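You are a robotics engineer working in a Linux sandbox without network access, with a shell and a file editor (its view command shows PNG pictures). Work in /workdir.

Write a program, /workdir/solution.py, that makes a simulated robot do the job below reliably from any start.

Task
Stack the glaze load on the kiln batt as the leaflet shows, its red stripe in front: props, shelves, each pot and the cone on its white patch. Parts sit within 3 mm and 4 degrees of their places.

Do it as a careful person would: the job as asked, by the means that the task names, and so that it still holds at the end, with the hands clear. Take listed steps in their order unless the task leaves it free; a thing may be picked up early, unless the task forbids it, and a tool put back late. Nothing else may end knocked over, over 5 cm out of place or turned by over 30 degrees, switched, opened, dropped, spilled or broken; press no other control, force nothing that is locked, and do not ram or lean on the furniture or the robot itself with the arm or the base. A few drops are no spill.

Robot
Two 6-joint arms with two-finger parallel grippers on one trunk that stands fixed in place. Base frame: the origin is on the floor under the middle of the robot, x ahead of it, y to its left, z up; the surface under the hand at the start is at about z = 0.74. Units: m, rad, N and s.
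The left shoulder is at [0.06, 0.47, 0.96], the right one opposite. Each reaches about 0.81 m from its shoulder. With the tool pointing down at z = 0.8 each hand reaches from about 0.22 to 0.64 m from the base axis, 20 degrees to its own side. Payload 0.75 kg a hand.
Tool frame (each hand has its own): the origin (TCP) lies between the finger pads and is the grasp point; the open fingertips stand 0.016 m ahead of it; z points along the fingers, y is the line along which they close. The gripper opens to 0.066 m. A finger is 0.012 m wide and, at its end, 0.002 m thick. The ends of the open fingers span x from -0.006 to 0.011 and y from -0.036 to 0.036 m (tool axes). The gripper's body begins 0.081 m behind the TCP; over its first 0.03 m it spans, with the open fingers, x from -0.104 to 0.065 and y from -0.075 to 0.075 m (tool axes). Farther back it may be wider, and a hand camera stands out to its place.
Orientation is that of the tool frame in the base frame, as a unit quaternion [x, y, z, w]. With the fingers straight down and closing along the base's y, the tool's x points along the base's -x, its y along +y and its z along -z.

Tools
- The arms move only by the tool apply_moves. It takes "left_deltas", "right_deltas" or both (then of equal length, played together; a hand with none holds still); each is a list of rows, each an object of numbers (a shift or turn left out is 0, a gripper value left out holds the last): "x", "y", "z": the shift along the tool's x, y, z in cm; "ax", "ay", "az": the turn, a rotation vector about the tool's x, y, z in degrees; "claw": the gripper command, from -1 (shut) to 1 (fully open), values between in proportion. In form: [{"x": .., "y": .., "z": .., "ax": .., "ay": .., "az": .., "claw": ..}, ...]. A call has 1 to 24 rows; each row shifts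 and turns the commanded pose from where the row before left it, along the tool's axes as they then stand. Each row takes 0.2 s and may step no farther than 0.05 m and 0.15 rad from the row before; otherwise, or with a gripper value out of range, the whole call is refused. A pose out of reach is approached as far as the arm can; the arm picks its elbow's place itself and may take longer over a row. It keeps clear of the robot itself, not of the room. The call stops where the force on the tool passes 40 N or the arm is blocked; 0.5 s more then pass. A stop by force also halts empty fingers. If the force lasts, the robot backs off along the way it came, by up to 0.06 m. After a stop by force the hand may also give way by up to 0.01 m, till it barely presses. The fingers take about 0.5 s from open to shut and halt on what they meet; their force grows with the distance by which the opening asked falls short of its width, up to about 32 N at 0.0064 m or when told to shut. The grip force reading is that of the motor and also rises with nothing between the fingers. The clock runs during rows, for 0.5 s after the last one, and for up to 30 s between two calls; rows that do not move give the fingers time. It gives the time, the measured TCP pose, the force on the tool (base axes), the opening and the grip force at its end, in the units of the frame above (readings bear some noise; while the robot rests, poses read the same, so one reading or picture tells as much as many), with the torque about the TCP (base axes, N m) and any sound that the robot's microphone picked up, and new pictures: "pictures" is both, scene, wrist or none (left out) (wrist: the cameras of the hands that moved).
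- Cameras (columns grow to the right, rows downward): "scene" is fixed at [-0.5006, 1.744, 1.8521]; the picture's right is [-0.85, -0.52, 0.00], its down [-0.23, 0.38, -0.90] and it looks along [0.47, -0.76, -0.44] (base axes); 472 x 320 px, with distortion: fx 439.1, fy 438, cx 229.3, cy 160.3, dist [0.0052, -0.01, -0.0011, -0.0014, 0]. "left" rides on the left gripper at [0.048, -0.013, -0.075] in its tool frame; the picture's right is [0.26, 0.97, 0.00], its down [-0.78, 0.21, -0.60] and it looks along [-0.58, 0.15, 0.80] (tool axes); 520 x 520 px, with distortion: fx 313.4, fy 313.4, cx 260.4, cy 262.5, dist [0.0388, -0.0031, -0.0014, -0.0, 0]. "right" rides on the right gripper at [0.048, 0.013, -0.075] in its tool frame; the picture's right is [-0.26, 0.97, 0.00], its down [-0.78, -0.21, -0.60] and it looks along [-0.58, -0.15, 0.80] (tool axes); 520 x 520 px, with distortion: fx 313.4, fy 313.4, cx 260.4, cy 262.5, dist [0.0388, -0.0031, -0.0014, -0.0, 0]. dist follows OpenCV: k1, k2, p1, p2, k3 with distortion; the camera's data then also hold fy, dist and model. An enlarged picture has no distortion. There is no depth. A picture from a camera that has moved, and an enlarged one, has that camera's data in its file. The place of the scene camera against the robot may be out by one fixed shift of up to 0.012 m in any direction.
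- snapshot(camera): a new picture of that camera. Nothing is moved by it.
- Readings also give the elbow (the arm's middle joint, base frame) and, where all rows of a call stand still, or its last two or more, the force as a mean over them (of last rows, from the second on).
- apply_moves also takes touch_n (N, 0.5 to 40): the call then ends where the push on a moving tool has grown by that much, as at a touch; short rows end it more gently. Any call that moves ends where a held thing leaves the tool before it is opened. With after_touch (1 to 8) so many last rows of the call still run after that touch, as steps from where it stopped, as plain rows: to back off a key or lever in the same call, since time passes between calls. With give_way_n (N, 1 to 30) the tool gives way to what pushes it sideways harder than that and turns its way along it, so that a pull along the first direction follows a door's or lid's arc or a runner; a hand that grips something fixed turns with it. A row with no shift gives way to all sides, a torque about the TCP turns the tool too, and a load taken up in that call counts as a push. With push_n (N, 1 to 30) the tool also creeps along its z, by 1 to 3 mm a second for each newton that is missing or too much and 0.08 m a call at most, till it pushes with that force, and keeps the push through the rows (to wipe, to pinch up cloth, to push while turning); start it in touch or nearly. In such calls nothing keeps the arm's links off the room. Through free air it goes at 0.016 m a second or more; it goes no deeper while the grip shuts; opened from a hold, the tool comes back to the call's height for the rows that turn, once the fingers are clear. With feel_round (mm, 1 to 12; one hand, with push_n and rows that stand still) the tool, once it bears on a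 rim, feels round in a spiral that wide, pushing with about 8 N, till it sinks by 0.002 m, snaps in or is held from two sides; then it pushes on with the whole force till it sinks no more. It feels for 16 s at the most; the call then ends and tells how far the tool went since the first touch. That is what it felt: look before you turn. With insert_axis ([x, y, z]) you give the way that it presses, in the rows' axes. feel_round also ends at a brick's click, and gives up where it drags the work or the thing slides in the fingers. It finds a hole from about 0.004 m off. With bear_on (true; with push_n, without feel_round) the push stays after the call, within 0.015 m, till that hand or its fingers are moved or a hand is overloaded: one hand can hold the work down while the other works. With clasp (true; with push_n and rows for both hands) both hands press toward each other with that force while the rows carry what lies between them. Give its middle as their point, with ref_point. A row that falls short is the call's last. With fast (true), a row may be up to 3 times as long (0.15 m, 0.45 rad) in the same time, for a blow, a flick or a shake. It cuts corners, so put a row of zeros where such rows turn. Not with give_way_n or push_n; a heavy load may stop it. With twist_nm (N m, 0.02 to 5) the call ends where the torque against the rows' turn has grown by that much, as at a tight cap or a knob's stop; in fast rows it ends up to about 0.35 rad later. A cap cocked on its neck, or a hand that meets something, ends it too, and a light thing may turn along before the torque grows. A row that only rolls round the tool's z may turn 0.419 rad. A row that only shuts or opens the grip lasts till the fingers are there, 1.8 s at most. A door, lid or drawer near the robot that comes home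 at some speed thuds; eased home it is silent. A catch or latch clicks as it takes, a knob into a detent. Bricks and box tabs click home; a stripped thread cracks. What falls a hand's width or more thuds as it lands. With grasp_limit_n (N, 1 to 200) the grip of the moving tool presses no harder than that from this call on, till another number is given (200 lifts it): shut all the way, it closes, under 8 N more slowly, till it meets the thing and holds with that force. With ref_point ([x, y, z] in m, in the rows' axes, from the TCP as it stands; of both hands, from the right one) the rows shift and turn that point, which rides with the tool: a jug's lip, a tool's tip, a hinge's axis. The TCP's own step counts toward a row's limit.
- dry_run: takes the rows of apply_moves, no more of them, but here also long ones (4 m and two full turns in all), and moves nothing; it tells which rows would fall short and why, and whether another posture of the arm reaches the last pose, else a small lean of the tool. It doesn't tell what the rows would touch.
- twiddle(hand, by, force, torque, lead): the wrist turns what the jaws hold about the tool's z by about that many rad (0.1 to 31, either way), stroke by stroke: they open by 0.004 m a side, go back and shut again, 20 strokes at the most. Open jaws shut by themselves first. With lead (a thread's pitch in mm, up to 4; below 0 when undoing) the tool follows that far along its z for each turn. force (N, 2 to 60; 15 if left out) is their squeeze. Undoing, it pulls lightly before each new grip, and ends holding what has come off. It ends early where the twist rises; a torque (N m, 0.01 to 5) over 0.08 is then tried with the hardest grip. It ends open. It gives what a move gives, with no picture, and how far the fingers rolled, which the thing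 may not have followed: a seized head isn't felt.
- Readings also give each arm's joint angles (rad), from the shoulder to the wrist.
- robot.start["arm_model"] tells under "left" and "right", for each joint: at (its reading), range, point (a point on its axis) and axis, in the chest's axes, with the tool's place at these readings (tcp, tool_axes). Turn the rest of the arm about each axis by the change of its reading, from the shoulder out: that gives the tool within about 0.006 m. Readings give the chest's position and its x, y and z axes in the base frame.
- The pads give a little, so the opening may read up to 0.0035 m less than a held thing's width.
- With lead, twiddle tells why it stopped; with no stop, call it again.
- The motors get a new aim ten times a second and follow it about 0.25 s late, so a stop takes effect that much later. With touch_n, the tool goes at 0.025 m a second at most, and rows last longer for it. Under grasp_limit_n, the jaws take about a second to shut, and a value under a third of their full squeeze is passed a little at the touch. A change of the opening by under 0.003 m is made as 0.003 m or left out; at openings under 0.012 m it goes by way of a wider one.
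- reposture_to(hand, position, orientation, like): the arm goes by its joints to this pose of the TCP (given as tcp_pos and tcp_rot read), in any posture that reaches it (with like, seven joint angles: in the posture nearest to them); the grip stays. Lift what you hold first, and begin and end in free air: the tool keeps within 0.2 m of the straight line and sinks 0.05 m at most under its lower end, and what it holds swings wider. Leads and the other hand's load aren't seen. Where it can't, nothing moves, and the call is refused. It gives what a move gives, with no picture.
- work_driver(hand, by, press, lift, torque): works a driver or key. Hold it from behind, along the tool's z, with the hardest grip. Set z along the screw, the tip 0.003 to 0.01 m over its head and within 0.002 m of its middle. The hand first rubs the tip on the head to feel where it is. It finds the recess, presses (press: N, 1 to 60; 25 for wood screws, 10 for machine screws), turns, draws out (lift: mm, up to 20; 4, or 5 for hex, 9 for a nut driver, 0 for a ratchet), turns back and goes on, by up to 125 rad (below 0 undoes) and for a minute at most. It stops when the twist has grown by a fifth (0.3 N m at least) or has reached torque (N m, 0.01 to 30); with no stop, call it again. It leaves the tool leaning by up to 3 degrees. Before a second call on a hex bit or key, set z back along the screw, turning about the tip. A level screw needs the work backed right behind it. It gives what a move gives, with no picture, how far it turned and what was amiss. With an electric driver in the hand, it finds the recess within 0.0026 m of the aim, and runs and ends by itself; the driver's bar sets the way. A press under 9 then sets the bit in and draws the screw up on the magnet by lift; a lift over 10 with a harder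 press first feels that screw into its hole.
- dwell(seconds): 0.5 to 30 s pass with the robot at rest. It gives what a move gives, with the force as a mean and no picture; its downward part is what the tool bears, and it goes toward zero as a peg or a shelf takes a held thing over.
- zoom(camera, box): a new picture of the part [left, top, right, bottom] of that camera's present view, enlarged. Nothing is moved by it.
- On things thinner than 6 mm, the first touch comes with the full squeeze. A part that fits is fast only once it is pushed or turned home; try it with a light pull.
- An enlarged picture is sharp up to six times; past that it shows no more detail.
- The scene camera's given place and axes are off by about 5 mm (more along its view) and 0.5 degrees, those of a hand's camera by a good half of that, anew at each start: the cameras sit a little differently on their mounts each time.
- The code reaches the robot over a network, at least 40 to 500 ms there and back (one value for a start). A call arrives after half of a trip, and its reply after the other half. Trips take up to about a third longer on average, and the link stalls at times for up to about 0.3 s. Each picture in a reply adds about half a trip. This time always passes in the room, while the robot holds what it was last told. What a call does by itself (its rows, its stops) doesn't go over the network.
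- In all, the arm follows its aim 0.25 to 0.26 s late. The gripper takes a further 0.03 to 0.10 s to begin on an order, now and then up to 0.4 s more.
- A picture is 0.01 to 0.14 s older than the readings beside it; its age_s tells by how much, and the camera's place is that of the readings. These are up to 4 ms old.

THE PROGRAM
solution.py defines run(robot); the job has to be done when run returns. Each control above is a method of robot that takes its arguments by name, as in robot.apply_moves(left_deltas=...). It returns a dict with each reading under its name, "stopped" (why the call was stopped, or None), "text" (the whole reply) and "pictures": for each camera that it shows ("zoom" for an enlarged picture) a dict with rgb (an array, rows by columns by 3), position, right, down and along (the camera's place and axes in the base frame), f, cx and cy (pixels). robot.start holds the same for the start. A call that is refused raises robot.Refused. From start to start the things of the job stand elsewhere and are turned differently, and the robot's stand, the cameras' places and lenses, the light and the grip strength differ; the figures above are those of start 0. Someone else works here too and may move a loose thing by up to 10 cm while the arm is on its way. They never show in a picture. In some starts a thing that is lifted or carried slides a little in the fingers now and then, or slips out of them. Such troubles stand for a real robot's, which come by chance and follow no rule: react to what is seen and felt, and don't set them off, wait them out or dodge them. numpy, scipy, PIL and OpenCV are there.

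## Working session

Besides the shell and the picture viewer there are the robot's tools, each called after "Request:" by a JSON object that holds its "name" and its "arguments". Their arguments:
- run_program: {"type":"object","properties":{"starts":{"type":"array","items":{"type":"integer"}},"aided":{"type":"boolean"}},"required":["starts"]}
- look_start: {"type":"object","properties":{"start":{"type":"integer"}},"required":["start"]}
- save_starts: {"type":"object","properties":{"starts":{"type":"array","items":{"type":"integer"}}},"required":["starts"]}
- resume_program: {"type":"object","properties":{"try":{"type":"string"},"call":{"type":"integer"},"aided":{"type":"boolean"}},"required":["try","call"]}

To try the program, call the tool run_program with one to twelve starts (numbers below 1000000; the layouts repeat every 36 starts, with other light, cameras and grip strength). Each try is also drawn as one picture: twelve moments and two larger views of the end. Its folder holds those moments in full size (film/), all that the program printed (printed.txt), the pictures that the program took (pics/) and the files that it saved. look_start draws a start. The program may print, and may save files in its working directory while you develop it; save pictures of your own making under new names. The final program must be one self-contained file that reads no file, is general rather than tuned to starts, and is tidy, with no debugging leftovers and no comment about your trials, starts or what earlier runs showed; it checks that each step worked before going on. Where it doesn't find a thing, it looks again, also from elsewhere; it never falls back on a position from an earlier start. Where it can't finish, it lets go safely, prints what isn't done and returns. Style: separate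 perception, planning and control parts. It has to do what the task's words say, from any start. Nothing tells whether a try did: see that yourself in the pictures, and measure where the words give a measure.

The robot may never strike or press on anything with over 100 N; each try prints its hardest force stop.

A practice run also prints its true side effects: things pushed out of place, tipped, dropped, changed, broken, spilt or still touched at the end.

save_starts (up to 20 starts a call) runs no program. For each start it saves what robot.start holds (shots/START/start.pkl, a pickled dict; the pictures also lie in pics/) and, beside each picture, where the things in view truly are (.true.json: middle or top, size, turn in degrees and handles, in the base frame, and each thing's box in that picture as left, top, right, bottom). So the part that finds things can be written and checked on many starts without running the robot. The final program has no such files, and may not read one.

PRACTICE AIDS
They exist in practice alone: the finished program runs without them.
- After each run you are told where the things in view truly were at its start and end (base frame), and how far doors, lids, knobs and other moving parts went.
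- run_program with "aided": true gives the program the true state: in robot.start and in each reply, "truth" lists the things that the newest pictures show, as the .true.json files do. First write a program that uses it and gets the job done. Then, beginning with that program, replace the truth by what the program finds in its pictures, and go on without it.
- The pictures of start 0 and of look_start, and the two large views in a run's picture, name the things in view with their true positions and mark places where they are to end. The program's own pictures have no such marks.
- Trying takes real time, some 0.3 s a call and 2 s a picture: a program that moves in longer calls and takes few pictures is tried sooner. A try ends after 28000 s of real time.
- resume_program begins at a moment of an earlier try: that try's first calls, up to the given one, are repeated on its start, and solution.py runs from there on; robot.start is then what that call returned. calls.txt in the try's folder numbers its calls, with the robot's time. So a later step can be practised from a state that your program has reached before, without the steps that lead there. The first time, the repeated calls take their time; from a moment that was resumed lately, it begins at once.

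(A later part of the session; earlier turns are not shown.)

View /workdir/runs/002_start1/pics/000_scene.png

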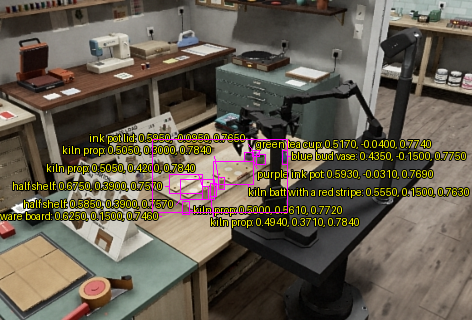

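```bash
cd /workdir; mkdir -p tmp; cat > tmp/mont.py <<'E'
import pickle,sys,numpy as np,cv2
from PIL import Image
st=[int(a) for a in sys.argv[2:]]
rows=[]
for s in st:
    d=pickle.load(open(f'shots/{s}/start.pkl','rb'))
    p=d['pictures']
    sc=cv2.resize(p['scene']['rgb'],None,fx=520/p['scene']['rgb'].shape[0],fy=520/p['scene']['rgb'].shape[0],interpolation=cv2.INTER_CUBIC)
    o=np.zeros((520,900,3),np.uint8); o[:,:min(900,sc.shape[1])]=sc[:,:900]
    l=cv2.resize(p['left']['rgb'],(520,520))[::-1,::-1]; r=cv2.resize(p['right']['rgb'],(520,520))[::-1,::-1]
    row=np.ascontiguousarray(np.hstack([o,l,r])); cv2.putText(row,str(s),(10,40),0,1.2,(255,255,0),2)
    rows.append(row)
Image.fromarray(np.vstack(rows)).save(sys.argv[1])
E
python3 tmp/mont.py tmp/a.png 0 1 2; python3 tmp/mont.py tmp/b.png 3 4 5
python3 - <<'E'
import json,pickle
for s in range(20):
    T={}
    for c in ['scene','left','right']:
        for t in json.load(open(f'shots/{s}/pics/000_{c}.true.json'))['things']:
            T[(t['name'],tuple(t['centre']))]=t
    d=pickle.load(open(f'shots/{s}/start.pkl','rb'))
    print('---',s,d['left_tcp_pos'],d['right_tcp_pos'],{c:(p['rgb'].shape,p['f']) for c,p in d['pictures'].items()},d['pictures']['scene']['position'],d['arm_model']['left']['point'][1],d['chest position'])
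    for k in sorted(T): 
        t=T[k]; print('   ',t['name'],t['centre'],t['size'],t['yaw'],t['tilt'],t['foot_top_z'], {a:b for a,b in t.items() if a not in('name','centre','size','yaw','tilt','foot_top_z','box')} or '')
E
```

```text
--- 0 [0.3308, 0.1231, 1.0158] [0.3746, -0.1823, 0.9999] {'scene': ((320, 472, 3), 439.1), 'right': ((520, 520, 3), 313.4), 'left': ((520, 520, 3), 313.4)} [-0.5006  1.744   1.8521] [0.06, 0.47, 0.0] [0.0, -0.0001, 0.96]
    blue bud vase [0.403, -0.345, 0.775] [0.043, 0.043, 0.07] -77.0 0 [0.74, 0.81] 
    green tea cup [0.462, -0.149, 0.774] [0.052, 0.049, 0.044] -7.0 0 [0.752, 0.796] 
    half shelf [0.535, 0.29, 0.757] [0.186, 0.056, 0.01] -90.0 0 [0.752, 0.762] 
    half shelf [0.641, 0.293, 0.757] [0.186, 0.056, 0.01] -113.0 0 [0.752, 0.762] 
    ink pot lid [0.692, -0.177, 0.765] [0.043, 0.043, 0.026] -148.0 0 [0.752, 0.777] 
    kiln batt with a red stripe [0.505, 0.05, 0.763] [0.186, 0.136, 0.022] -90.0 0 [0.752, 0.773] 
    kiln prop [0.455, 0.2, 0.784] [0.028, 0.028, 0.064] -90.0 0 [0.752, 0.815] 
    kiln prop [0.455, 0.32, 0.784] [0.028, 0.028, 0.064] -90.0 0 [0.752, 0.815] 
    kiln prop [0.473, 0.258, 0.784] [0.028, 0.028, 0.064] 67.0 0 [0.752, 0.815] 
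    kiln prop [0.474, 0.403, 0.784] [0.028, 0.028, 0.064] -72.0 0 [0.752, 0.815] 
    pink tea cup [0.379, -0.116, 0.762] [0.052, 0.049, 0.044] -4.0 0 [0.74, 0.784] 
    purple ink pot [0.547, -0.11, 0.769] [0.046, 0.045, 0.034] -90.0 0 [0.752, 0.786] 
    ware board [0.575, 0.05, 0.746] [0.76, 0.31, 0.012] -90.0 0 [0.74, 0.752] 
    witness cone [0.46, -0.275, 0.781] [0.028, 0.028, 0.058] -90.0 0 [0.752, 0.81] 
--- 1 [0.3718, 0.2778, 1.0004] [0.3492, -0.0437, 0.9621] {'scene': ((320, 472, 3), 439.1), 'right': ((520, 520, 3), 313.4), 'left': ((520, 520, 3), 313.4)} [-0.7763  1.7009  1.953 ] [0.06, 0.47, 0.0] [0.0001, 0.0, 0.9601]
    blue bud vase [0.435, -0.15, 0.775] [0.043, 0.043, 0.07] -87.0 0 [0.74, 0.81] 
    green tea cup [0.517, -0.04, 0.774] [0.052, 0.049, 0.044] -124.0 0 [0.752, 0.796] 
    half shelf [0.585, 0.39, 0.757] [0.186, 0.056, 0.01] -90.0 0 [0.752, 0.762] 
    half shelf [0.675, 0.39, 0.757] [0.186, 0.056, 0.01] -90.0 0 [0.752, 0.762] 
    ink pot lid [0.595, -0.095, 0.765] [0.043, 0.043, 0.026] -90.0 0 [0.752, 0.777] 
    kiln batt with a red stripe [0.555, 0.15, 0.763] [0.186, 0.136, 0.022] -90.0 0 [0.752, 0.773] 
    kiln prop [0.494, 0.371, 0.784] [0.028, 0.028, 0.064] -68.0 0 [0.752, 0.815] 
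    kiln prop [0.5, 0.561, 0.772] [0.028, 0.028, 0.064] 158.0 0 [0.74, 0.803] 
    kiln prop [0.505, 0.3, 0.784] [0.028, 0.028, 0.064] -90.0 0 [0.752, 0.815] 
    kiln prop [0.505, 0.42, 0.784] [0.028, 0.028, 0.064] -90.0 0 [0.752, 0.815] 
    pink tea cup [0.429, -0.058, 0.762] [0.052, 0.049, 0.044] -111.0 0 [0.74, 0.784] 
    purple ink pot [0.593, -0.031, 0.769] [0.046, 0.045, 0.034] 169.0 0 [0.752, 0.786] 
    ware board [0.625, 0.15, 0.746] [0.76, 0.31, 0.012] -90.0 0 [0.74, 0.752] 
    yellow bud vase [0.508, -0.168, 0.787] [0.043, 0.043, 0.07] -54.0 0 [0.752, 0.822] 
--- 2 [0.343, 0.0808, 1.0392] [0.3009, -0.1854, 1.0823] {'scene': ((320, 472, 3), 377.8), 'right': ((520, 520, 3), 313.4), 'left': ((520, 520, 3), 313.4)} [0.3261 0.7322 1.5644] [0.06, 0.47, 0.0] [-0.0, 0.0002, 0.9601]
    blue bud vase [0.471, -0.356, 0.787] [0.043, 0.043, 0.07] 81.0 0 [0.752, 0.822] 
    green tea cup [0.436, -0.127, 0.762] [0.052, 0.049, 0.044] -93.0 0 [0.74, 0.784] 
    half shelf [0.585, 0.19, 0.757] [0.186, 0.056, 0.01] -90.0 0 [0.752, 0.762] 
    half shelf [0.709, 0.192, 0.757] [0.186, 0.056, 0.01] -111.0 0 [0.752, 0.762] 
    ink pot lid [0.569, -0.283, 0.765] [0.043, 0.043, 0.026] -122.0 0 [0.752, 0.777] 
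    kiln batt with a red stripe [0.555, -0.05, 0.763] [0.186, 0.136, 0.022] -90.0 0 [0.752, 0.773] 
    kiln prop [0.486, 0.355, 0.772] [0.028, 0.028, 0.064] 44.0 0 [0.74, 0.803] 
    kiln prop [0.505, 0.1, 0.784] [0.028, 0.028, 0.064] -90.0 0 [0.752, 0.815] 
    kiln prop [0.505, 0.16, 0.784] [0.028, 0.028, 0.064] -90.0 0 [0.752, 0.815] 
    kiln prop [0.505, 0.22, 0.784] [0.028, 0.028, 0.064] -90.0 0 [0.752, 0.815] 
    pink tea cup [0.439, -0.225, 0.762] [0.052, 0.049, 0.044] 27.0 0 [0.74, 0.784] 
    purple ink pot [0.597, -0.21, 0.769] [0.046, 0.045, 0.034] -90.0 0 [0.752, 0.786] 
    ware board [0.625, -0.05, 0.746] [0.76, 0.31, 0.012] -90.0 0 [0.74, 0.752] 
    witness cone [0.511, -0.451, 0.769] [0.028, 0.028, 0.058] -103.0 0 [0.74, 0.798] 
    yellow bud vase [0.541, -0.377, 0.787] [0.043, 0.043, 0.07] -162.0 0 [0.752, 0.822] 
--- 3 [0.3853, 0.1583, 0.9635] [0.3301, -0.1248, 0.9991] {'scene': ((320, 472, 3), 439.1), 'right': ((520, 520, 3), 313.4), 'left': ((520, 520, 3), 313.4)} [-0.7439  1.0282  1.6292] [0.06, 0.47, 0.0] [0.0, -0.0001, 0.9598]
    blue bud vase [0.496, -0.223, 0.787] [0.043, 0.043, 0.07] 15.0 0 [0.752, 0.822] 
    green tea cup [0.492, -0.131, 0.774] [0.052, 0.049, 0.044] -128.0 0 [0.752, 0.796] 
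    half shelf [0.585, 0.29, 0.757] [0.186, 0.056, 0.01] -90.0 0 [0.752, 0.762] 
    half shelf [0.675, 0.29, 0.757] [0.186, 0.056, 0.01] -90.0 0 [0.752, 0.762] 
    ink pot lid [0.595, -0.195, 0.765] [0.043, 0.043, 0.026] -90.0 0 [0.752, 0.777] 
    kiln batt with a red stripe [0.555, 0.05, 0.763] [0.186, 0.136, 0.022] -90.0 0 [0.752, 0.773] 
    kiln prop [0.496, 0.419, 0.784] [0.028, 0.028, 0.064] 46.0 0 [0.752, 0.815] 
    kiln prop [0.505, 0.2, 0.784] [0.028, 0.028, 0.064] -90.0 0 [0.752, 0.815] 
    kiln prop [0.505, 0.26, 0.784] [0.028, 0.028, 0.064] -90.0 0 [0.752, 0.815] 
    kiln prop [0.505, 0.32, 0.784] [0.028, 0.028, 0.064] -90.0 0 [0.752, 0.815] 
    pink tea cup [0.414, -0.04, 0.762] [0.052, 0.049, 0.044] 4.0 0 [0.74, 0.784] 
    purple ink pot [0.599, -0.128, 0.769] [0.046, 0.045, 0.034] -62.0 0 [0.752, 0.786] 
    ware board [0.625, 0.05, 0.746] [0.76, 0.31, 0.012] -90.0 0 [0.74, 0.752] 
    witness cone [0.521, -0.287, 0.781] [0.028, 0.028, 0.058] -40.0 0 [0.752, 0.81] 
    yellow bud vase [0.602, -0.359, 0.775] [0.043, 0.043, 0.07] -116.0 0 [0.74, 0.81] 
--- 4 [0.3475, 0.0571, 0.9898] [0.3849, -0.2516, 1.0275] {'scene': ((320, 472, 3), 439.1), 'right': ((520, 520, 3), 313.4), 'left': ((520, 520, 3), 313.4)} [-1.0147  2.1055  1.8744] [0.06, 0.47, 0.0] [0.0, -0.0, 0.9599]
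    blue bud vase [0.547, -0.452, 0.775] [0.043, 0.043, 0.07] -21.0 0 [0.74, 0.81] 
    green tea cup [0.483, -0.194, 0.774] [0.052, 0.049, 0.044] -6.0 0 [0.752, 0.796] 
    half shelf [0.535, 0.19, 0.757] [0.186, 0.056, 0.01] -90.0 0 [0.752, 0.762] 
    half shelf [0.625, 0.19, 0.757] [0.186, 0.056, 0.01] -90.0 0 [0.752, 0.762] 
    ink pot lid [0.545, -0.295, 0.765] [0.043, 0.043, 0.026] -90.0 0 [0.752, 0.777] 
    kiln batt with a red stripe [0.505, -0.05, 0.763] [0.186, 0.136, 0.022] -90.0 0 [0.752, 0.773] 
    kiln prop [0.455, 0.16, 0.784] [0.028, 0.028, 0.064] -90.0 0 [0.752, 0.815] 
    kiln prop [0.455, 0.22, 0.784] [0.028, 0.028, 0.064] -90.0 0 [0.752, 0.815] 
    kiln prop [0.462, 0.356, 0.772] [0.028, 0.028, 0.064] -116.0 0 [0.74, 0.803] 
    kiln prop [0.468, 0.104, 0.784] [0.028, 0.028, 0.064] 12.0 0 [0.752, 0.815] 
    pink tea cup [0.436, -0.29, 0.774] [0.052, 0.049, 0.044] 127.0 0 [0.752, 0.796] 
    purple ink pot [0.547, -0.21, 0.769] [0.046, 0.045, 0.034] -90.0 0 [0.752, 0.786] 
    ware board [0.575, -0.05, 0.746] [0.76, 0.31, 0.012] -90.0 0 [0.74, 0.752] 
    witness cone [0.472, -0.453, 0.772] [0.028, 0.028, 0.058] 48.0 33 [0.737, 0.807] 
    yellow bud vase [0.696, -0.383, 0.787] [0.043, 0.043, 0.07] 45.0 0 [0.752, 0.822] 
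--- 5 [0.2683, 0.1087, 1.0742] [0.3317, -0.1197, 1.0466] {'scene': ((320, 472, 3), 434.5), 'right': ((520, 520, 3), 313.4), 'left': ((520, 520, 3), 313.4)} [0.1557 0.6241 1.8865] [0.06, 0.47, 0.0] [0.0, 0.0003, 0.9601]
    blue bud vase [0.434, -0.32, 0.775] [0.043, 0.043, 0.07] 33.0 0 [0.74, 0.81] 
    green tea cup [0.443, -0.068, 0.762] [0.052, 0.049, 0.044] -86.0 0 [0.74, 0.784] 
    half shelf [0.596, 0.292, 0.757] [0.186, 0.056, 0.01] -91.0 0 [0.752, 0.762] 
    half shelf [0.686, 0.289, 0.757] [0.186, 0.056, 0.01] -91.0 0 [0.752, 0.762] 
    ink pot lid [0.594, -0.193, 0.765] [0.043, 0.043, 0.026] -91.0 0 [0.752, 0.777] 
    kiln batt with a red stripe [0.56, 0.052, 0.763] [0.186, 0.136, 0.022] -91.0 0 [0.752, 0.773] 
    kiln prop [0.514, 0.204, 0.784] [0.028, 0.028, 0.064] -91.0 0 [0.752, 0.815] 
    kiln prop [0.516, 0.264, 0.784] [0.028, 0.028, 0.064] -91.0 0 [0.752, 0.815] 
    kiln prop [0.517, 0.324, 0.784] [0.028, 0.028, 0.064] -91.0 0 [0.752, 0.815] 
    kiln prop [0.519, 0.372, 0.784] [0.028, 0.028, 0.064] 26.0 0 [0.752, 0.815] 
    pink tea cup [0.439, -0.148, 0.762] [0.052, 0.049, 0.044] 120.0 0 [0.74, 0.784] 
    purple ink pot [0.598, -0.109, 0.769] [0.046, 0.045, 0.034] -91.0 0 [0.752, 0.786] 
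    witness cone [0.493, -0.266, 0.781] [0.028, 0.028, 0.058] -88.0 0 [0.752, 0.81] 
    yellow bud vase [0.745, -0.209, 0.787] [0.043, 0.043, 0.07] 113.0 0 [0.752, 0.822] 
--- 6 [0.336, 0.1083, 1.0402] [0.3803, -0.1709, 0.9953] {'scene': ((320, 472, 3), 439.1), 'right': ((520, 520, 3), 313.4), 'left': ((520, 520, 3), 313.4)} [-1.1489  0.7979  1.6216] [0.06, 0.47, 0.0] [0.0, 0.0, 0.96]
    blue bud vase [0.438, -0.425, 0.775] [0.043, 0.043, 0.07] 131.0 0 [0.74, 0.81] 
    green tea cup [0.374, -0.147, 0.774] [0.052, 0.049, 0.044] -85.0 0 [0.752, 0.796] 
    half shelf [0.485, 0.24, 0.757] [0.186, 0.056, 0.01] -90.0 0 [0.752, 0.762] 
    half shelf [0.596, 0.227, 0.757] [0.186, 0.056, 0.01] -81.0 0 [0.752, 0.762] 
    ink pot lid [0.454, -0.229, 0.765] [0.043, 0.043, 0.026] -144.0 0 [0.752, 0.777] 
    kiln batt with a red stripe [0.446, 0.021, 0.763] [0.186, 0.136, 0.022] -13.0 0 [0.752, 0.773] 
    kiln prop [0.405, 0.15, 0.784] [0.028, 0.028, 0.064] -90.0 0 [0.752, 0.815] 
    kiln prop [0.405, 0.21, 0.784] [0.028, 0.028, 0.064] -90.0 0 [0.752, 0.815] 
    kiln prop [0.405, 0.27, 0.784] [0.028, 0.028, 0.064] -90.0 0 [0.752, 0.815] 
    kiln prop [0.415, 0.434, 0.754] [0.028, 0.028, 0.064] -3.0 89 [0.735, 0.773] 
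    pink tea cup [0.347, -0.232, 0.767] [0.052, 0.049, 0.044] 58.0 20 [0.734, 0.8] 
    purple ink pot [0.496, -0.112, 0.769] [0.046, 0.045, 0.034] -3.0 0 [0.752, 0.786] 
    ware board [0.525, 0.0, 0.746] [0.76, 0.31, 0.012] -90.0 0 [0.74, 0.752] 
    witness cone [0.425, -0.311, 0.781] [0.028, 0.028, 0.058] 103.0 0 [0.752, 0.81] 
    yellow bud vase [0.522, -0.462, 0.761] [0.043, 0.043, 0.07] -6.0 90 [0.737, 0.786] 
--- 7 [0.3872, 0.2712, 1.0705] [0.348, -0.0497, 0.9622] {'scene': ((320, 472, 3), 439.1), 'right': ((520, 520, 3), 313.4), 'left': ((520, 520, 3), 313.4)} [-0.8226  2.2732  2.1389] [0.06, 0.47, 0.0] [0.0, -0.0, 0.96]
    blue bud vase [0.541, -0.217, 0.787] [0.043, 0.043, 0.07] 99.0 0 [0.752, 0.822] 
    green tea cup [0.356, 0.007, 0.762] [0.052, 0.049, 0.044] -107.0 0 [0.74, 0.784] 
    half shelf [0.535, 0.39, 0.757] [0.186, 0.056, 0.01] -90.0 0 [0.752, 0.762] 
    half shelf [0.625, 0.39, 0.757] [0.186, 0.056, 0.01] -90.0 0 [0.752, 0.762] 
    ink pot lid [0.545, -0.095, 0.765] [0.043, 0.043, 0.026] -90.0 0 [0.752, 0.777] 
    kiln batt with a red stripe [0.505, 0.15, 0.763] [0.186, 0.136, 0.022] -90.0 0 [0.752, 0.773] 
    kiln prop [0.455, 0.36, 0.784] [0.028, 0.028, 0.064] -90.0 0 [0.752, 0.815] 
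    kiln prop [0.455, 0.48, 0.784] [0.028, 0.028, 0.064] -90.0 0 [0.752, 0.815] 
    kiln prop [0.47, 0.307, 0.784] [0.028, 0.028, 0.064] 134.0 0 [0.752, 0.815] 
    kiln prop [0.473, 0.407, 0.784] [0.028, 0.028, 0.064] -133.0 0 [0.752, 0.815] 
    pink tea cup [0.426, -0.072, 0.774] [0.052, 0.049, 0.044] 0.0 0 [0.752, 0.796] 
    purple ink pot [0.528, -0.009, 0.769] [0.046, 0.045, 0.034] -116.0 0 [0.752, 0.786] 
    ware board [0.575, 0.15, 0.746] [0.76, 0.31, 0.012] -90.0 0 [0.74, 0.752] 
    witness cone [0.46, -0.175, 0.781] [0.028, 0.028, 0.058] -90.0 0 [0.752, 0.81] 
    yellow bud vase [0.375, -0.188, 0.775] [0.043, 0.043, 0.07] 132.0 0 [0.74, 0.81] 
--- 8 [0.3842, 0.1613, 0.9639] [0.2719, -0.0961, 1.0651] {'scene': ((320, 472, 3), 439.1), 'right': ((520, 520, 3), 313.4), 'left': ((520, 520, 3), 313.4)} [-1.1823  1.2558  2.1792] [0.06, 0.47, 0.0] [0.0001, -0.0, 0.9602]
    blue bud vase [0.361, -0.251, 0.775] [0.043, 0.043, 0.07] 45.0 0 [0.74, 0.81] 
    green tea cup [0.369, -0.083, 0.764] [0.052, 0.049, 0.044] 77.0 87 [0.73, 0.797] 
    half shelf [0.535, 0.29, 0.757] [0.186, 0.056, 0.01] -90.0 0 [0.752, 0.762] 
    half shelf [0.625, 0.29, 0.757] [0.186, 0.056, 0.01] -90.0 0 [0.752, 0.762] 
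    ink pot lid [0.704, -0.195, 0.765] [0.043, 0.043, 0.026] 24.0 0 [0.752, 0.777] 
    kiln batt with a red stripe [0.505, 0.05, 0.763] [0.186, 0.136, 0.022] -90.0 0 [0.752, 0.773] 
    kiln prop [0.452, 0.33, 0.784] [0.028, 0.028, 0.064] 58.0 0 [0.752, 0.815] 
    kiln prop [0.455, 0.26, 0.784] [0.028, 0.028, 0.064] -90.0 0 [0.752, 0.815] 
    kiln prop [0.462, 0.451, 0.772] [0.028, 0.028, 0.064] 105.0 0 [0.74, 0.803] 
    kiln prop [0.465, 0.201, 0.784] [0.028, 0.028, 0.064] -45.0 0 [0.752, 0.815] 
    pink tea cup [0.389, 0.058, 0.762] [0.052, 0.049, 0.044] 31.0 0 [0.74, 0.784] 
    purple ink pot [0.547, -0.11, 0.769] [0.046, 0.045, 0.034] -90.0 0 [0.752, 0.786] 
    ware board [0.575, 0.05, 0.746] [0.76, 0.31, 0.012] -90.0 0 [0.74, 0.752] 
    witness cone [0.449, -0.321, 0.781] [0.028, 0.028, 0.058] -44.0 0 [0.752, 0.81] 
    yellow bud vase [0.548, -0.414, 0.761] [0.043, 0.043, 0.07] 151.0 90 [0.737, 0.786] 
--- 9 [0.4642, 0.3712, 1.0016] [0.3512, -0.0268, 1.0024] {'scene': ((320, 472, 3), 214.2), 'right': ((520, 520, 3), 313.4), 'left': ((520, 520, 3), 313.4)} [-0.114  -0.0041  1.4994] [0.06, 0.47, 0.0] [-0.0, 0.0002, 0.96]
    blue bud vase [0.507, -0.205, 0.787] [0.043, 0.043, 0.07] 16.0 0 [0.752, 0.822] 
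    green tea cup [0.373, 0.083, 0.762] [0.052, 0.049, 0.044] -67.0 0 [0.74, 0.784] 
    half shelf [0.539, 0.394, 0.757] [0.186, 0.056, 0.01] -90.0 0 [0.752, 0.762] 
    half shelf [0.684, 0.399, 0.757] [0.186, 0.056, 0.01] 98.0 0 [0.752, 0.762] 
    ink pot lid [0.55, -0.091, 0.765] [0.043, 0.043, 0.026] -90.0 0 [0.752, 0.777] 
    kiln batt with a red stripe [0.51, 0.154, 0.763] [0.186, 0.136, 0.022] -90.0 0 [0.752, 0.773] 
    kiln prop [0.447, 0.57, 0.754] [0.028, 0.028, 0.064] -175.0 89 [0.735, 0.773] 
    kiln prop [0.459, 0.304, 0.784] [0.028, 0.028, 0.064] -90.0 0 [0.752, 0.815] 
    kiln prop [0.459, 0.364, 0.784] [0.028, 0.028, 0.064] -90.0 0 [0.752, 0.815] 
    kiln prop [0.459, 0.424, 0.784] [0.028, 0.028, 0.064] -90.0 0 [0.752, 0.815] 
    pink tea cup [0.362, -0.006, 0.762] [0.052, 0.049, 0.044] 68.0 0 [0.74, 0.784] 
    purple ink pot [0.552, -0.006, 0.769] [0.046, 0.045, 0.034] -90.0 0 [0.752, 0.786] 
    ware board [0.58, 0.154, 0.746] [0.76, 0.31, 0.012] -90.0 0 [0.74, 0.752] 
    witness cone [0.471, -0.271, 0.769] [0.028, 0.028, 0.058] 168.0 0 [0.74, 0.798] 
    yellow bud vase [0.577, -0.251, 0.775] [0.043, 0.043, 0.07] -159.0 0 [0.74, 0.81] 
--- 10 [0.3359, 0.1072, 0.999] [0.3537, -0.2215, 1.0443] {'scene': ((320, 472, 3), 439.1), 'right': ((520, 520, 3), 313.4), 'left': ((520, 520, 3), 313.4)} [-0.2793  0.2617  1.8741] [0.06, 0.47, 0.0] [0.0001, -0.0001, 0.9598]
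    blue bud vase [0.377, -0.366, 0.775] [0.043, 0.043, 0.07] -94.0 0 [0.74, 0.81] 
    green tea cup [0.375, -0.107, 0.762] [0.052, 0.049, 0.044] 28.0 0 [0.74, 0.784] 
    half shelf [0.535, 0.19, 0.757] [0.186, 0.056, 0.01] -90.0 0 [0.752, 0.762] 
    half shelf [0.625, 0.19, 0.757] [0.186, 0.056, 0.01] -90.0 0 [0.752, 0.762] 
    ink pot lid [0.574, -0.279, 0.765] [0.043, 0.043, 0.026] 29.0 0 [0.752, 0.777] 
    kiln batt with a red stripe [0.505, -0.05, 0.763] [0.186, 0.136, 0.022] -90.0 0 [0.752, 0.773] 
    kiln prop [0.444, 0.215, 0.784] [0.028, 0.028, 0.064] -6.0 0 [0.752, 0.815] 
    kiln prop [0.445, 0.081, 0.784] [0.028, 0.028, 0.064] -13.0 0 [0.752, 0.815] 
    kiln prop [0.455, 0.16, 0.784] [0.028, 0.028, 0.064] -90.0 0 [0.752, 0.815] 
    kiln prop [0.455, 0.28, 0.784] [0.028, 0.028, 0.064] -90.0 0 [0.752, 0.815] 
    pink tea cup [0.445, -0.247, 0.774] [0.052, 0.049, 0.044] 25.0 0 [0.752, 0.796] 
    purple ink pot [0.547, -0.21, 0.769] [0.046, 0.045, 0.034] -90.0 0 [0.752, 0.786] 
    ware board [0.575, -0.05, 0.746] [0.76, 0.31, 0.012] -90.0 0 [0.74, 0.752] 
    witness cone [0.46, -0.375, 0.781] [0.028, 0.028, 0.058] -90.0 0 [0.752, 0.81] 
    yellow bud vase [0.392, -0.43, 0.775] [0.043, 0.043, 0.07] 89.0 0 [0.74, 0.81] 
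--- 11 [0.4136, 0.2881, 1.0073] [0.3474, -0.0561, 1.0046] {'scene': ((320, 472, 3), 439.1), 'right': ((520, 520, 3), 313.4), 'left': ((520, 520, 3), 313.4)} [-0.2539  1.9983  1.9229] [0.06, 0.47, 0.0] [-0.0, 0.0001, 0.9601]
    blue bud vase [0.616, -0.307, 0.762] [0.043, 0.043, 0.07] -1.0 90 [0.734, 0.789] 
    green tea cup [0.352, 0.336, 0.762] [0.052, 0.049, 0.044] 25.0 0 [0.74, 0.784] 
    half shelf [0.498, 0.393, 0.757] [0.186, 0.056, 0.01] -91.0 0 [0.752, 0.762] 
    half shelf [0.588, 0.392, 0.757] [0.186, 0.056, 0.01] -91.0 0 [0.752, 0.762] 
    ink pot lid [0.502, -0.092, 0.765] [0.043, 0.043, 0.026] -91.0 0 [0.752, 0.777] 
    kiln batt with a red stripe [0.465, 0.154, 0.763] [0.186, 0.136, 0.022] -91.0 0 [0.752, 0.773] 
    kiln prop [0.417, 0.304, 0.784] [0.028, 0.028, 0.064] -91.0 0 [0.752, 0.815] 
    kiln prop [0.418, 0.424, 0.784] [0.028, 0.028, 0.064] -91.0 0 [0.752, 0.815] 
    kiln prop [0.423, 0.528, 0.784] [0.028, 0.028, 0.064] 1.0 0 [0.752, 0.815] 
    kiln prop [0.428, 0.364, 0.784] [0.028, 0.028, 0.064] 107.0 0 [0.752, 0.815] 
    pink tea cup [0.387, -0.08, 0.774] [0.052, 0.049, 0.044] 59.0 0 [0.752, 0.796] 
    purple ink pot [0.505, -0.007, 0.769] [0.046, 0.045, 0.034] -91.0 0 [0.752, 0.786] 
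    ware board [0.535, 0.153, 0.746] [0.76, 0.31, 0.012] -91.0 0 [0.74, 0.752] 
    witness cone [0.398, -0.208, 0.781] [0.028, 0.028, 0.058] -79.0 0 [0.752, 0.81] 
    yellow bud vase [0.671, -0.136, 0.787] [0.043, 0.043, 0.07] 60.0 0 [0.752, 0.822] 
--- 12 [0.3317, 0.1203, 0.9968] [0.349, -0.2302, 1.0804] {'scene': ((320, 472, 3), 439.1), 'right': ((520, 520, 3), 313.4), 'left': ((520, 520, 3), 313.4)} [-0.5467  0.476   1.901 ] [0.06, 0.47, 0.0] [0.0002, 0.0001, 0.9602]
    blue bud vase [0.684, -0.382, 0.787] [0.043, 0.043, 0.07] 131.0 0 [0.752, 0.822] 
    green tea cup [0.389, 0.072, 0.762] [0.052, 0.049, 0.044] -14.0 0 [0.74, 0.784] 
    half shelf [0.535, 0.19, 0.757] [0.186, 0.056, 0.01] -90.0 0 [0.752, 0.762] 
    half shelf [0.625, 0.19, 0.757] [0.186, 0.056, 0.01] -90.0 0 [0.752, 0.762] 
    ink pot lid [0.55, -0.277, 0.765] [0.043, 0.043, 0.026] 117.0 0 [0.752, 0.777] 
    kiln batt with a red stripe [0.505, -0.05, 0.763] [0.186, 0.136, 0.022] -90.0 0 [0.752, 0.773] 
    kiln prop [0.455, 0.1, 0.784] [0.028, 0.028, 0.064] -90.0 0 [0.752, 0.815] 
    kiln prop [0.455, 0.22, 0.784] [0.028, 0.028, 0.064] -90.0 0 [0.752, 0.815] 
    kiln prop [0.455, 0.28, 0.784] [0.028, 0.028, 0.064] -90.0 0 [0.752, 0.815] 
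    kiln prop [0.474, 0.154, 0.784] [0.028, 0.028, 0.064] 7.0 0 [0.752, 0.815] 
    pink tea cup [0.365, -0.16, 0.762] [0.052, 0.049, 0.044] 23.0 0 [0.74, 0.784] 
    purple ink pot [0.542, -0.184, 0.769] [0.046, 0.045, 0.034] 169.0 0 [0.752, 0.786] 
    ware board [0.575, -0.05, 0.746] [0.76, 0.31, 0.012] -90.0 0 [0.74, 0.752] 
    witness cone [0.453, -0.352, 0.781] [0.028, 0.028, 0.058] 160.0 0 [0.752, 0.81] 
    yellow bud vase [0.574, -0.465, 0.775] [0.043, 0.043, 0.07] -86.0 0 [0.74, 0.81] 
--- 13 [0.3416, 0.2408, 1.0199] [0.3571, -0.6791, 1.0617] {'scene': ((320, 472, 3), 439.1), 'right': ((520, 520, 3), 313.4), 'left': ((520, 520, 3), 313.4)} [-0.6479  1.698   1.8618] [0.06, 0.47, 0.0] [-0.0001, 0.0001, 0.96]
    blue bud vase [0.615, -0.243, 0.787] [0.043, 0.043, 0.07] 175.0 0 [0.752, 0.822] 
    green tea cup [0.413, -0.053, 0.762] [0.052, 0.049, 0.044] 78.0 0 [0.74, 0.784] 
    half shelf [0.585, 0.34, 0.757] [0.186, 0.056, 0.01] -90.0 0 [0.752, 0.762] 
    half shelf [0.689, 0.345, 0.757] [0.186, 0.056, 0.01] -99.0 0 [0.752, 0.762] 
    ink pot lid [0.595, -0.145, 0.765] [0.043, 0.043, 0.026] -90.0 0 [0.752, 0.777] 
    kiln batt with a red stripe [0.555, 0.1, 0.763] [0.186, 0.136, 0.022] -90.0 0 [0.752, 0.773] 
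    kiln prop [0.501, 0.321, 0.784] [0.028, 0.028, 0.064] -167.0 0 [0.752, 0.815] 
    kiln prop [0.505, 0.37, 0.784] [0.028, 0.028, 0.064] -90.0 0 [0.752, 0.815] 
    kiln prop [0.515, 0.233, 0.784] [0.028, 0.028, 0.064] 127.0 0 [0.752, 0.815] 
    kiln prop [0.521, 0.473, 0.784] [0.028, 0.028, 0.064] 162.0 0 [0.752, 0.815] 
    pink tea cup [0.413, 0.14, 0.762] [0.052, 0.049, 0.044] 111.0 0 [0.74, 0.784] 
    purple ink pot [0.597, -0.06, 0.769] [0.046, 0.045, 0.034] -90.0 0 [0.752, 0.786] 
    ware board [0.625, 0.1, 0.746] [0.76, 0.31, 0.012] -90.0 0 [0.74, 0.752] 
--- 14 [0.321, 0.1476, 1.0544] [0.3254, -0.1355, 1.0332] {'scene': ((320, 472, 3), 439.1), 'right': ((520, 520, 3), 313.4), 'left': ((520, 520, 3), 313.4)} [-1.0209  0.7122  2.1747] [0.06, 0.47, 0.0] [-0.0001, 0.0, 0.9597]
    blue bud vase [0.61, -0.202, 0.787] [0.043, 0.043, 0.07] -156.0 0 [0.752, 0.822] 
    green tea cup [0.305, -0.119, 0.762] [0.052, 0.049, 0.044] 119.0 0 [0.74, 0.784] 
    half shelf [0.485, 0.29, 0.757] [0.186, 0.056, 0.01] -90.0 0 [0.752, 0.762] 
    half shelf [0.575, 0.29, 0.757] [0.186, 0.056, 0.01] -90.0 0 [0.752, 0.762] 
    ink pot lid [0.495, -0.195, 0.765] [0.043, 0.043, 0.026] -90.0 0 [0.752, 0.777] 
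    kiln batt with a red stripe [0.455, 0.05, 0.763] [0.186, 0.136, 0.022] -90.0 0 [0.752, 0.773] 
    kiln prop [0.405, 0.2, 0.784] [0.028, 0.028, 0.064] -90.0 0 [0.752, 0.815] 
    kiln prop [0.405, 0.26, 0.784] [0.028, 0.028, 0.064] -90.0 0 [0.752, 0.815] 
    kiln prop [0.405, 0.32, 0.784] [0.028, 0.028, 0.064] -90.0 0 [0.752, 0.815] 
    kiln prop [0.425, 0.404, 0.784] [0.028, 0.028, 0.064] 59.0 0 [0.752, 0.815] 
    pink tea cup [0.332, 0.032, 0.762] [0.052, 0.049, 0.044] -93.0 0 [0.74, 0.784] 
    purple ink pot [0.515, -0.128, 0.769] [0.046, 0.045, 0.034] 16.0 0 [0.752, 0.786] 
    ware board [0.525, 0.05, 0.746] [0.76, 0.31, 0.012] -90.0 0 [0.74, 0.752] 
    witness cone [0.413, -0.32, 0.781] [0.028, 0.028, 0.058] -85.0 0 [0.752, 0.81] 
    yellow bud vase [0.496, -0.409, 0.761] [0.043, 0.043, 0.07] -179.0 90 [0.732, 0.79] 
--- 15 [0.264, 0.1181, 1.0665] [0.2663, -0.1108, 1.0693] {'scene': ((320, 472, 3), 439.1), 'right': ((520, 520, 3), 313.4), 'left': ((520, 520, 3), 313.4)} [-0.7972  2.1815  1.922 ] [0.06, 0.47, 0.0] [-0.0, -0.0001, 0.9601]
    blue bud vase [0.583, -0.357, 0.787] [0.043, 0.043, 0.07] 2.0 0 [0.752, 0.822] 
    green tea cup [0.44, -0.135, 0.762] [0.052, 0.049, 0.044] 154.0 0 [0.74, 0.784] 
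    half shelf [0.596, 0.25, 0.757] [0.186, 0.056, 0.01] -91.0 0 [0.752, 0.762] 
    half shelf [0.686, 0.248, 0.757] [0.186, 0.056, 0.01] -91.0 0 [0.752, 0.762] 
    ink pot lid [0.665, -0.231, 0.765] [0.043, 0.043, 0.026] -128.0 0 [0.752, 0.777] 
    kiln batt with a red stripe [0.562, 0.01, 0.763] [0.186, 0.136, 0.022] -91.0 0 [0.752, 0.773] 
    kiln prop [0.514, 0.161, 0.784] [0.028, 0.028, 0.064] -91.0 0 [0.752, 0.815] 
    kiln prop [0.523, 0.302, 0.784] [0.028, 0.028, 0.064] 84.0 0 [0.752, 0.815] 
    kiln prop [0.525, 0.237, 0.784] [0.028, 0.028, 0.064] -1.0 0 [0.752, 0.815] 
    kiln prop [0.533, 0.361, 0.784] [0.028, 0.028, 0.064] -7.0 0 [0.752, 0.815] 
    pink tea cup [0.418, 0.0, 0.762] [0.052, 0.049, 0.044] 178.0 0 [0.74, 0.784] 
    purple ink pot [0.616, -0.15, 0.769] [0.046, 0.045, 0.034] -29.0 0 [0.752, 0.786] 
    witness cone [0.527, -0.303, 0.781] [0.028, 0.028, 0.058] 113.0 0 [0.752, 0.81] 
--- 16 [0.3472, 0.2328, 1.0182] [0.3919, -0.14, 0.9646] {'scene': ((320, 472, 3), 439.1), 'right': ((520, 520, 3), 313.4), 'left': ((520, 520, 3), 313.4)} [-0.6986  0.523   2.0746] [0.06, 0.47, 0.0] [0.0, 0.0, 0.9601]
    blue bud vase [0.309, -0.272, 0.775] [0.043, 0.043, 0.07] 175.0 0 [0.74, 0.81] 
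    green tea cup [0.318, -0.104, 0.764] [0.052, 0.049, 0.044] -83.0 87 [0.73, 0.797] 
    half shelf [0.485, 0.29, 0.757] [0.186, 0.056, 0.01] -90.0 0 [0.752, 0.762] 
    half shelf [0.575, 0.29, 0.757] [0.186, 0.056, 0.01] -90.0 0 [0.752, 0.762] 
    ink pot lid [0.452, -0.183, 0.765] [0.043, 0.043, 0.026] 173.0 0 [0.752, 0.777] 
    kiln batt with a red stripe [0.454, 0.063, 0.763] [0.186, 0.136, 0.022] -78.0 0 [0.752, 0.773] 
    kiln prop [0.405, 0.2, 0.784] [0.028, 0.028, 0.064] -90.0 0 [0.752, 0.815] 
    kiln prop [0.405, 0.26, 0.784] [0.028, 0.028, 0.064] -90.0 0 [0.752, 0.815] 
    kiln prop [0.405, 0.32, 0.784] [0.028, 0.028, 0.064] -90.0 0 [0.752, 0.815] 
    kiln prop [0.411, 0.396, 0.784] [0.028, 0.028, 0.064] -55.0 0 [0.752, 0.815] 
    pink tea cup [0.317, -0.194, 0.762] [0.052, 0.049, 0.044] -134.0 0 [0.74, 0.784] 
    purple ink pot [0.497, -0.11, 0.769] [0.046, 0.045, 0.034] -90.0 0 [0.752, 0.786] 
    ware board [0.525, 0.05, 0.746] [0.76, 0.31, 0.012] -90.0 0 [0.74, 0.752] 
    witness cone [0.392, -0.229, 0.781] [0.028, 0.028, 0.058] 153.0 0 [0.752, 0.81] 
    yellow bud vase [0.372, -0.352, 0.775] [0.043, 0.043, 0.07] 99.0 0 [0.74, 0.81] 
--- 17 [0.3797, 0.172, 0.986] [0.2757, -0.0847, 1.0714] {'scene': ((320, 472, 3), 439.1), 'right': ((520, 520, 3), 313.4), 'left': ((520, 520, 3), 313.4)} [0.0777 2.028  1.8022] [0.06, 0.47, 0.0] [-0.0001, -0.0001, 0.9601]
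    blue bud vase [0.399, -0.368, 0.775] [0.043, 0.043, 0.07] 30.0 0 [0.74, 0.81] 
    green tea cup [0.313, -0.187, 0.762] [0.052, 0.049, 0.044] 150.0 0 [0.74, 0.784] 
    half shelf [0.485, 0.29, 0.757] [0.186, 0.056, 0.01] -90.0 0 [0.752, 0.762] 
    half shelf [0.613, 0.286, 0.757] [0.186, 0.056, 0.01] 129.0 0 [0.752, 0.762] 
    ink pot lid [0.495, -0.195, 0.765] [0.043, 0.043, 0.026] -90.0 0 [0.752, 0.777] 
    kiln batt with a red stripe [0.455, 0.05, 0.763] [0.186, 0.136, 0.022] -90.0 0 [0.752, 0.773] 
    kiln prop [0.405, 0.2, 0.784] [0.028, 0.028, 0.064] -90.0 0 [0.752, 0.815] 
    kiln prop [0.405, 0.26, 0.784] [0.028, 0.028, 0.064] -90.0 0 [0.752, 0.815] 
    kiln prop [0.405, 0.32, 0.784] [0.028, 0.028, 0.064] -90.0 0 [0.752, 0.815] 
    kiln prop [0.413, 0.404, 0.784] [0.028, 0.028, 0.064] 159.0 0 [0.752, 0.815] 
    pink tea cup [0.324, -0.105, 0.762] [0.052, 0.049, 0.044] -159.0 0 [0.74, 0.784] 
    purple ink pot [0.497, -0.11, 0.769] [0.046, 0.045, 0.034] -90.0 0 [0.752, 0.786] 
    ware board [0.525, 0.05, 0.746] [0.76, 0.31, 0.012] -90.0 0 [0.74, 0.752] 
    witness cone [0.427, -0.308, 0.781] [0.028, 0.028, 0.058] -19.0 0 [0.752, 0.81] 
    yellow bud vase [0.614, -0.215, 0.787] [0.043, 0.043, 0.07] 59.0 0 [0.752, 0.822] 
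--- 18 [0.3406, 0.0922, 1.0138] [0.3259, -0.1349, 1.0434] {'scene': ((320, 472, 3), 225.6), 'right': ((520, 520, 3), 313.4), 'left': ((520, 520, 3), 313.4)} [-0.1269 -0.0204  1.4848] [0.06, 0.47, 0.0] [-0.0003, -0.0, 0.96]
    blue bud vase [0.347, -0.367, 0.761] [0.043, 0.043, 0.07] 126.0 90 [0.732, 0.79] 
    green tea cup [0.446, -0.147, 0.774] [0.052, 0.049, 0.044] -31.0 0 [0.752, 0.796] 
    half shelf [0.535, 0.24, 0.757] [0.186, 0.056, 0.01] -90.0 0 [0.752, 0.762] 
    half shelf [0.625, 0.24, 0.757] [0.186, 0.056, 0.01] -90.0 0 [0.752, 0.762] 
    ink pot lid [0.545, -0.245, 0.765] [0.043, 0.043, 0.026] -90.0 0 [0.752, 0.777] 
    kiln batt with a red stripe [0.505, 0.0, 0.763] [0.186, 0.136, 0.022] -90.0 0 [0.752, 0.773] 
    kiln prop [0.455, 0.15, 0.784] [0.028, 0.028, 0.064] -90.0 0 [0.752, 0.815] 
    kiln prop [0.455, 0.27, 0.784] [0.028, 0.028, 0.064] -90.0 0 [0.752, 0.815] 
    kiln prop [0.455, 0.33, 0.784] [0.028, 0.028, 0.064] -90.0 0 [0.752, 0.815] 
    kiln prop [0.468, 0.196, 0.784] [0.028, 0.028, 0.064] -38.0 0 [0.752, 0.815] 
    pink tea cup [0.365, -0.146, 0.762] [0.052, 0.049, 0.044] 92.0 0 [0.74, 0.784] 
    purple ink pot [0.532, -0.169, 0.769] [0.046, 0.045, 0.034] 46.0 0 [0.752, 0.786] 
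    ware board [0.575, 0.0, 0.746] [0.76, 0.31, 0.012] -90.0 0 [0.74, 0.752] 
    witness cone [0.446, -0.257, 0.781] [0.028, 0.028, 0.058] -117.0 0 [0.752, 0.81] 
    yellow bud vase [0.709, -0.241, 0.787] [0.043, 0.043, 0.07] 91.0 0 [0.752, 0.822] 
--- 19 [0.3765, 0.1793, 0.9848] [0.3652, -0.2005, 0.9956] {'scene': ((320, 472, 3), 439.1), 'right': ((520, 520, 3), 313.4), 'left': ((520, 520, 3), 313.4)} [-0.6433  0.556   1.9253] [0.06, 0.47, 0.0] [0.0001, 0.0001, 0.9602]
    blue bud vase [0.413, -0.377, 0.787] [0.043, 0.043, 0.07] -177.0 0 [0.752, 0.822] 
    green tea cup [0.312, -0.158, 0.762] [0.052, 0.049, 0.044] -154.0 0 [0.74, 0.784] 
    half shelf [0.479, 0.238, 0.757] [0.186, 0.056, 0.01] -90.0 0 [0.752, 0.762] 
    half shelf [0.569, 0.238, 0.757] [0.186, 0.056, 0.01] -90.0 0 [0.752, 0.762] 
    ink pot lid [0.516, -0.248, 0.765] [0.043, 0.043, 0.026] -19.0 0 [0.752, 0.777] 
    kiln batt with a red stripe [0.467, 0.006, 0.763] [0.186, 0.136, 0.022] -30.0 0 [0.752, 0.773] 
    kiln prop [0.399, 0.147, 0.784] [0.028, 0.028, 0.064] -90.0 0 [0.752, 0.815] 
    kiln prop [0.399, 0.267, 0.784] [0.028, 0.028, 0.064] -90.0 0 [0.752, 0.815] 
    kiln prop [0.407, 0.207, 0.784] [0.028, 0.028, 0.064] 114.0 0 [0.752, 0.815] 
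    kiln prop [0.414, 0.4, 0.772] [0.028, 0.028, 0.064] -92.0 0 [0.74, 0.803] 
    pink tea cup [0.371, -0.249, 0.774] [0.052, 0.049, 0.044] -141.0 0 [0.752, 0.796] 
    purple ink pot [0.491, -0.162, 0.769] [0.046, 0.045, 0.034] -90.0 0 [0.752, 0.786] 
    ware board [0.519, -0.002, 0.746] [0.76, 0.31, 0.012] -90.0 0 [0.74, 0.752] 
    witness cone [0.405, -0.328, 0.781] [0.028, 0.028, 0.058] -90.0 0 [0.752, 0.81] 
    yellow bud vase [0.518, -0.372, 0.787] [0.043, 0.043, 0.07] 178.0 0 [0.752, 0.822] 
```

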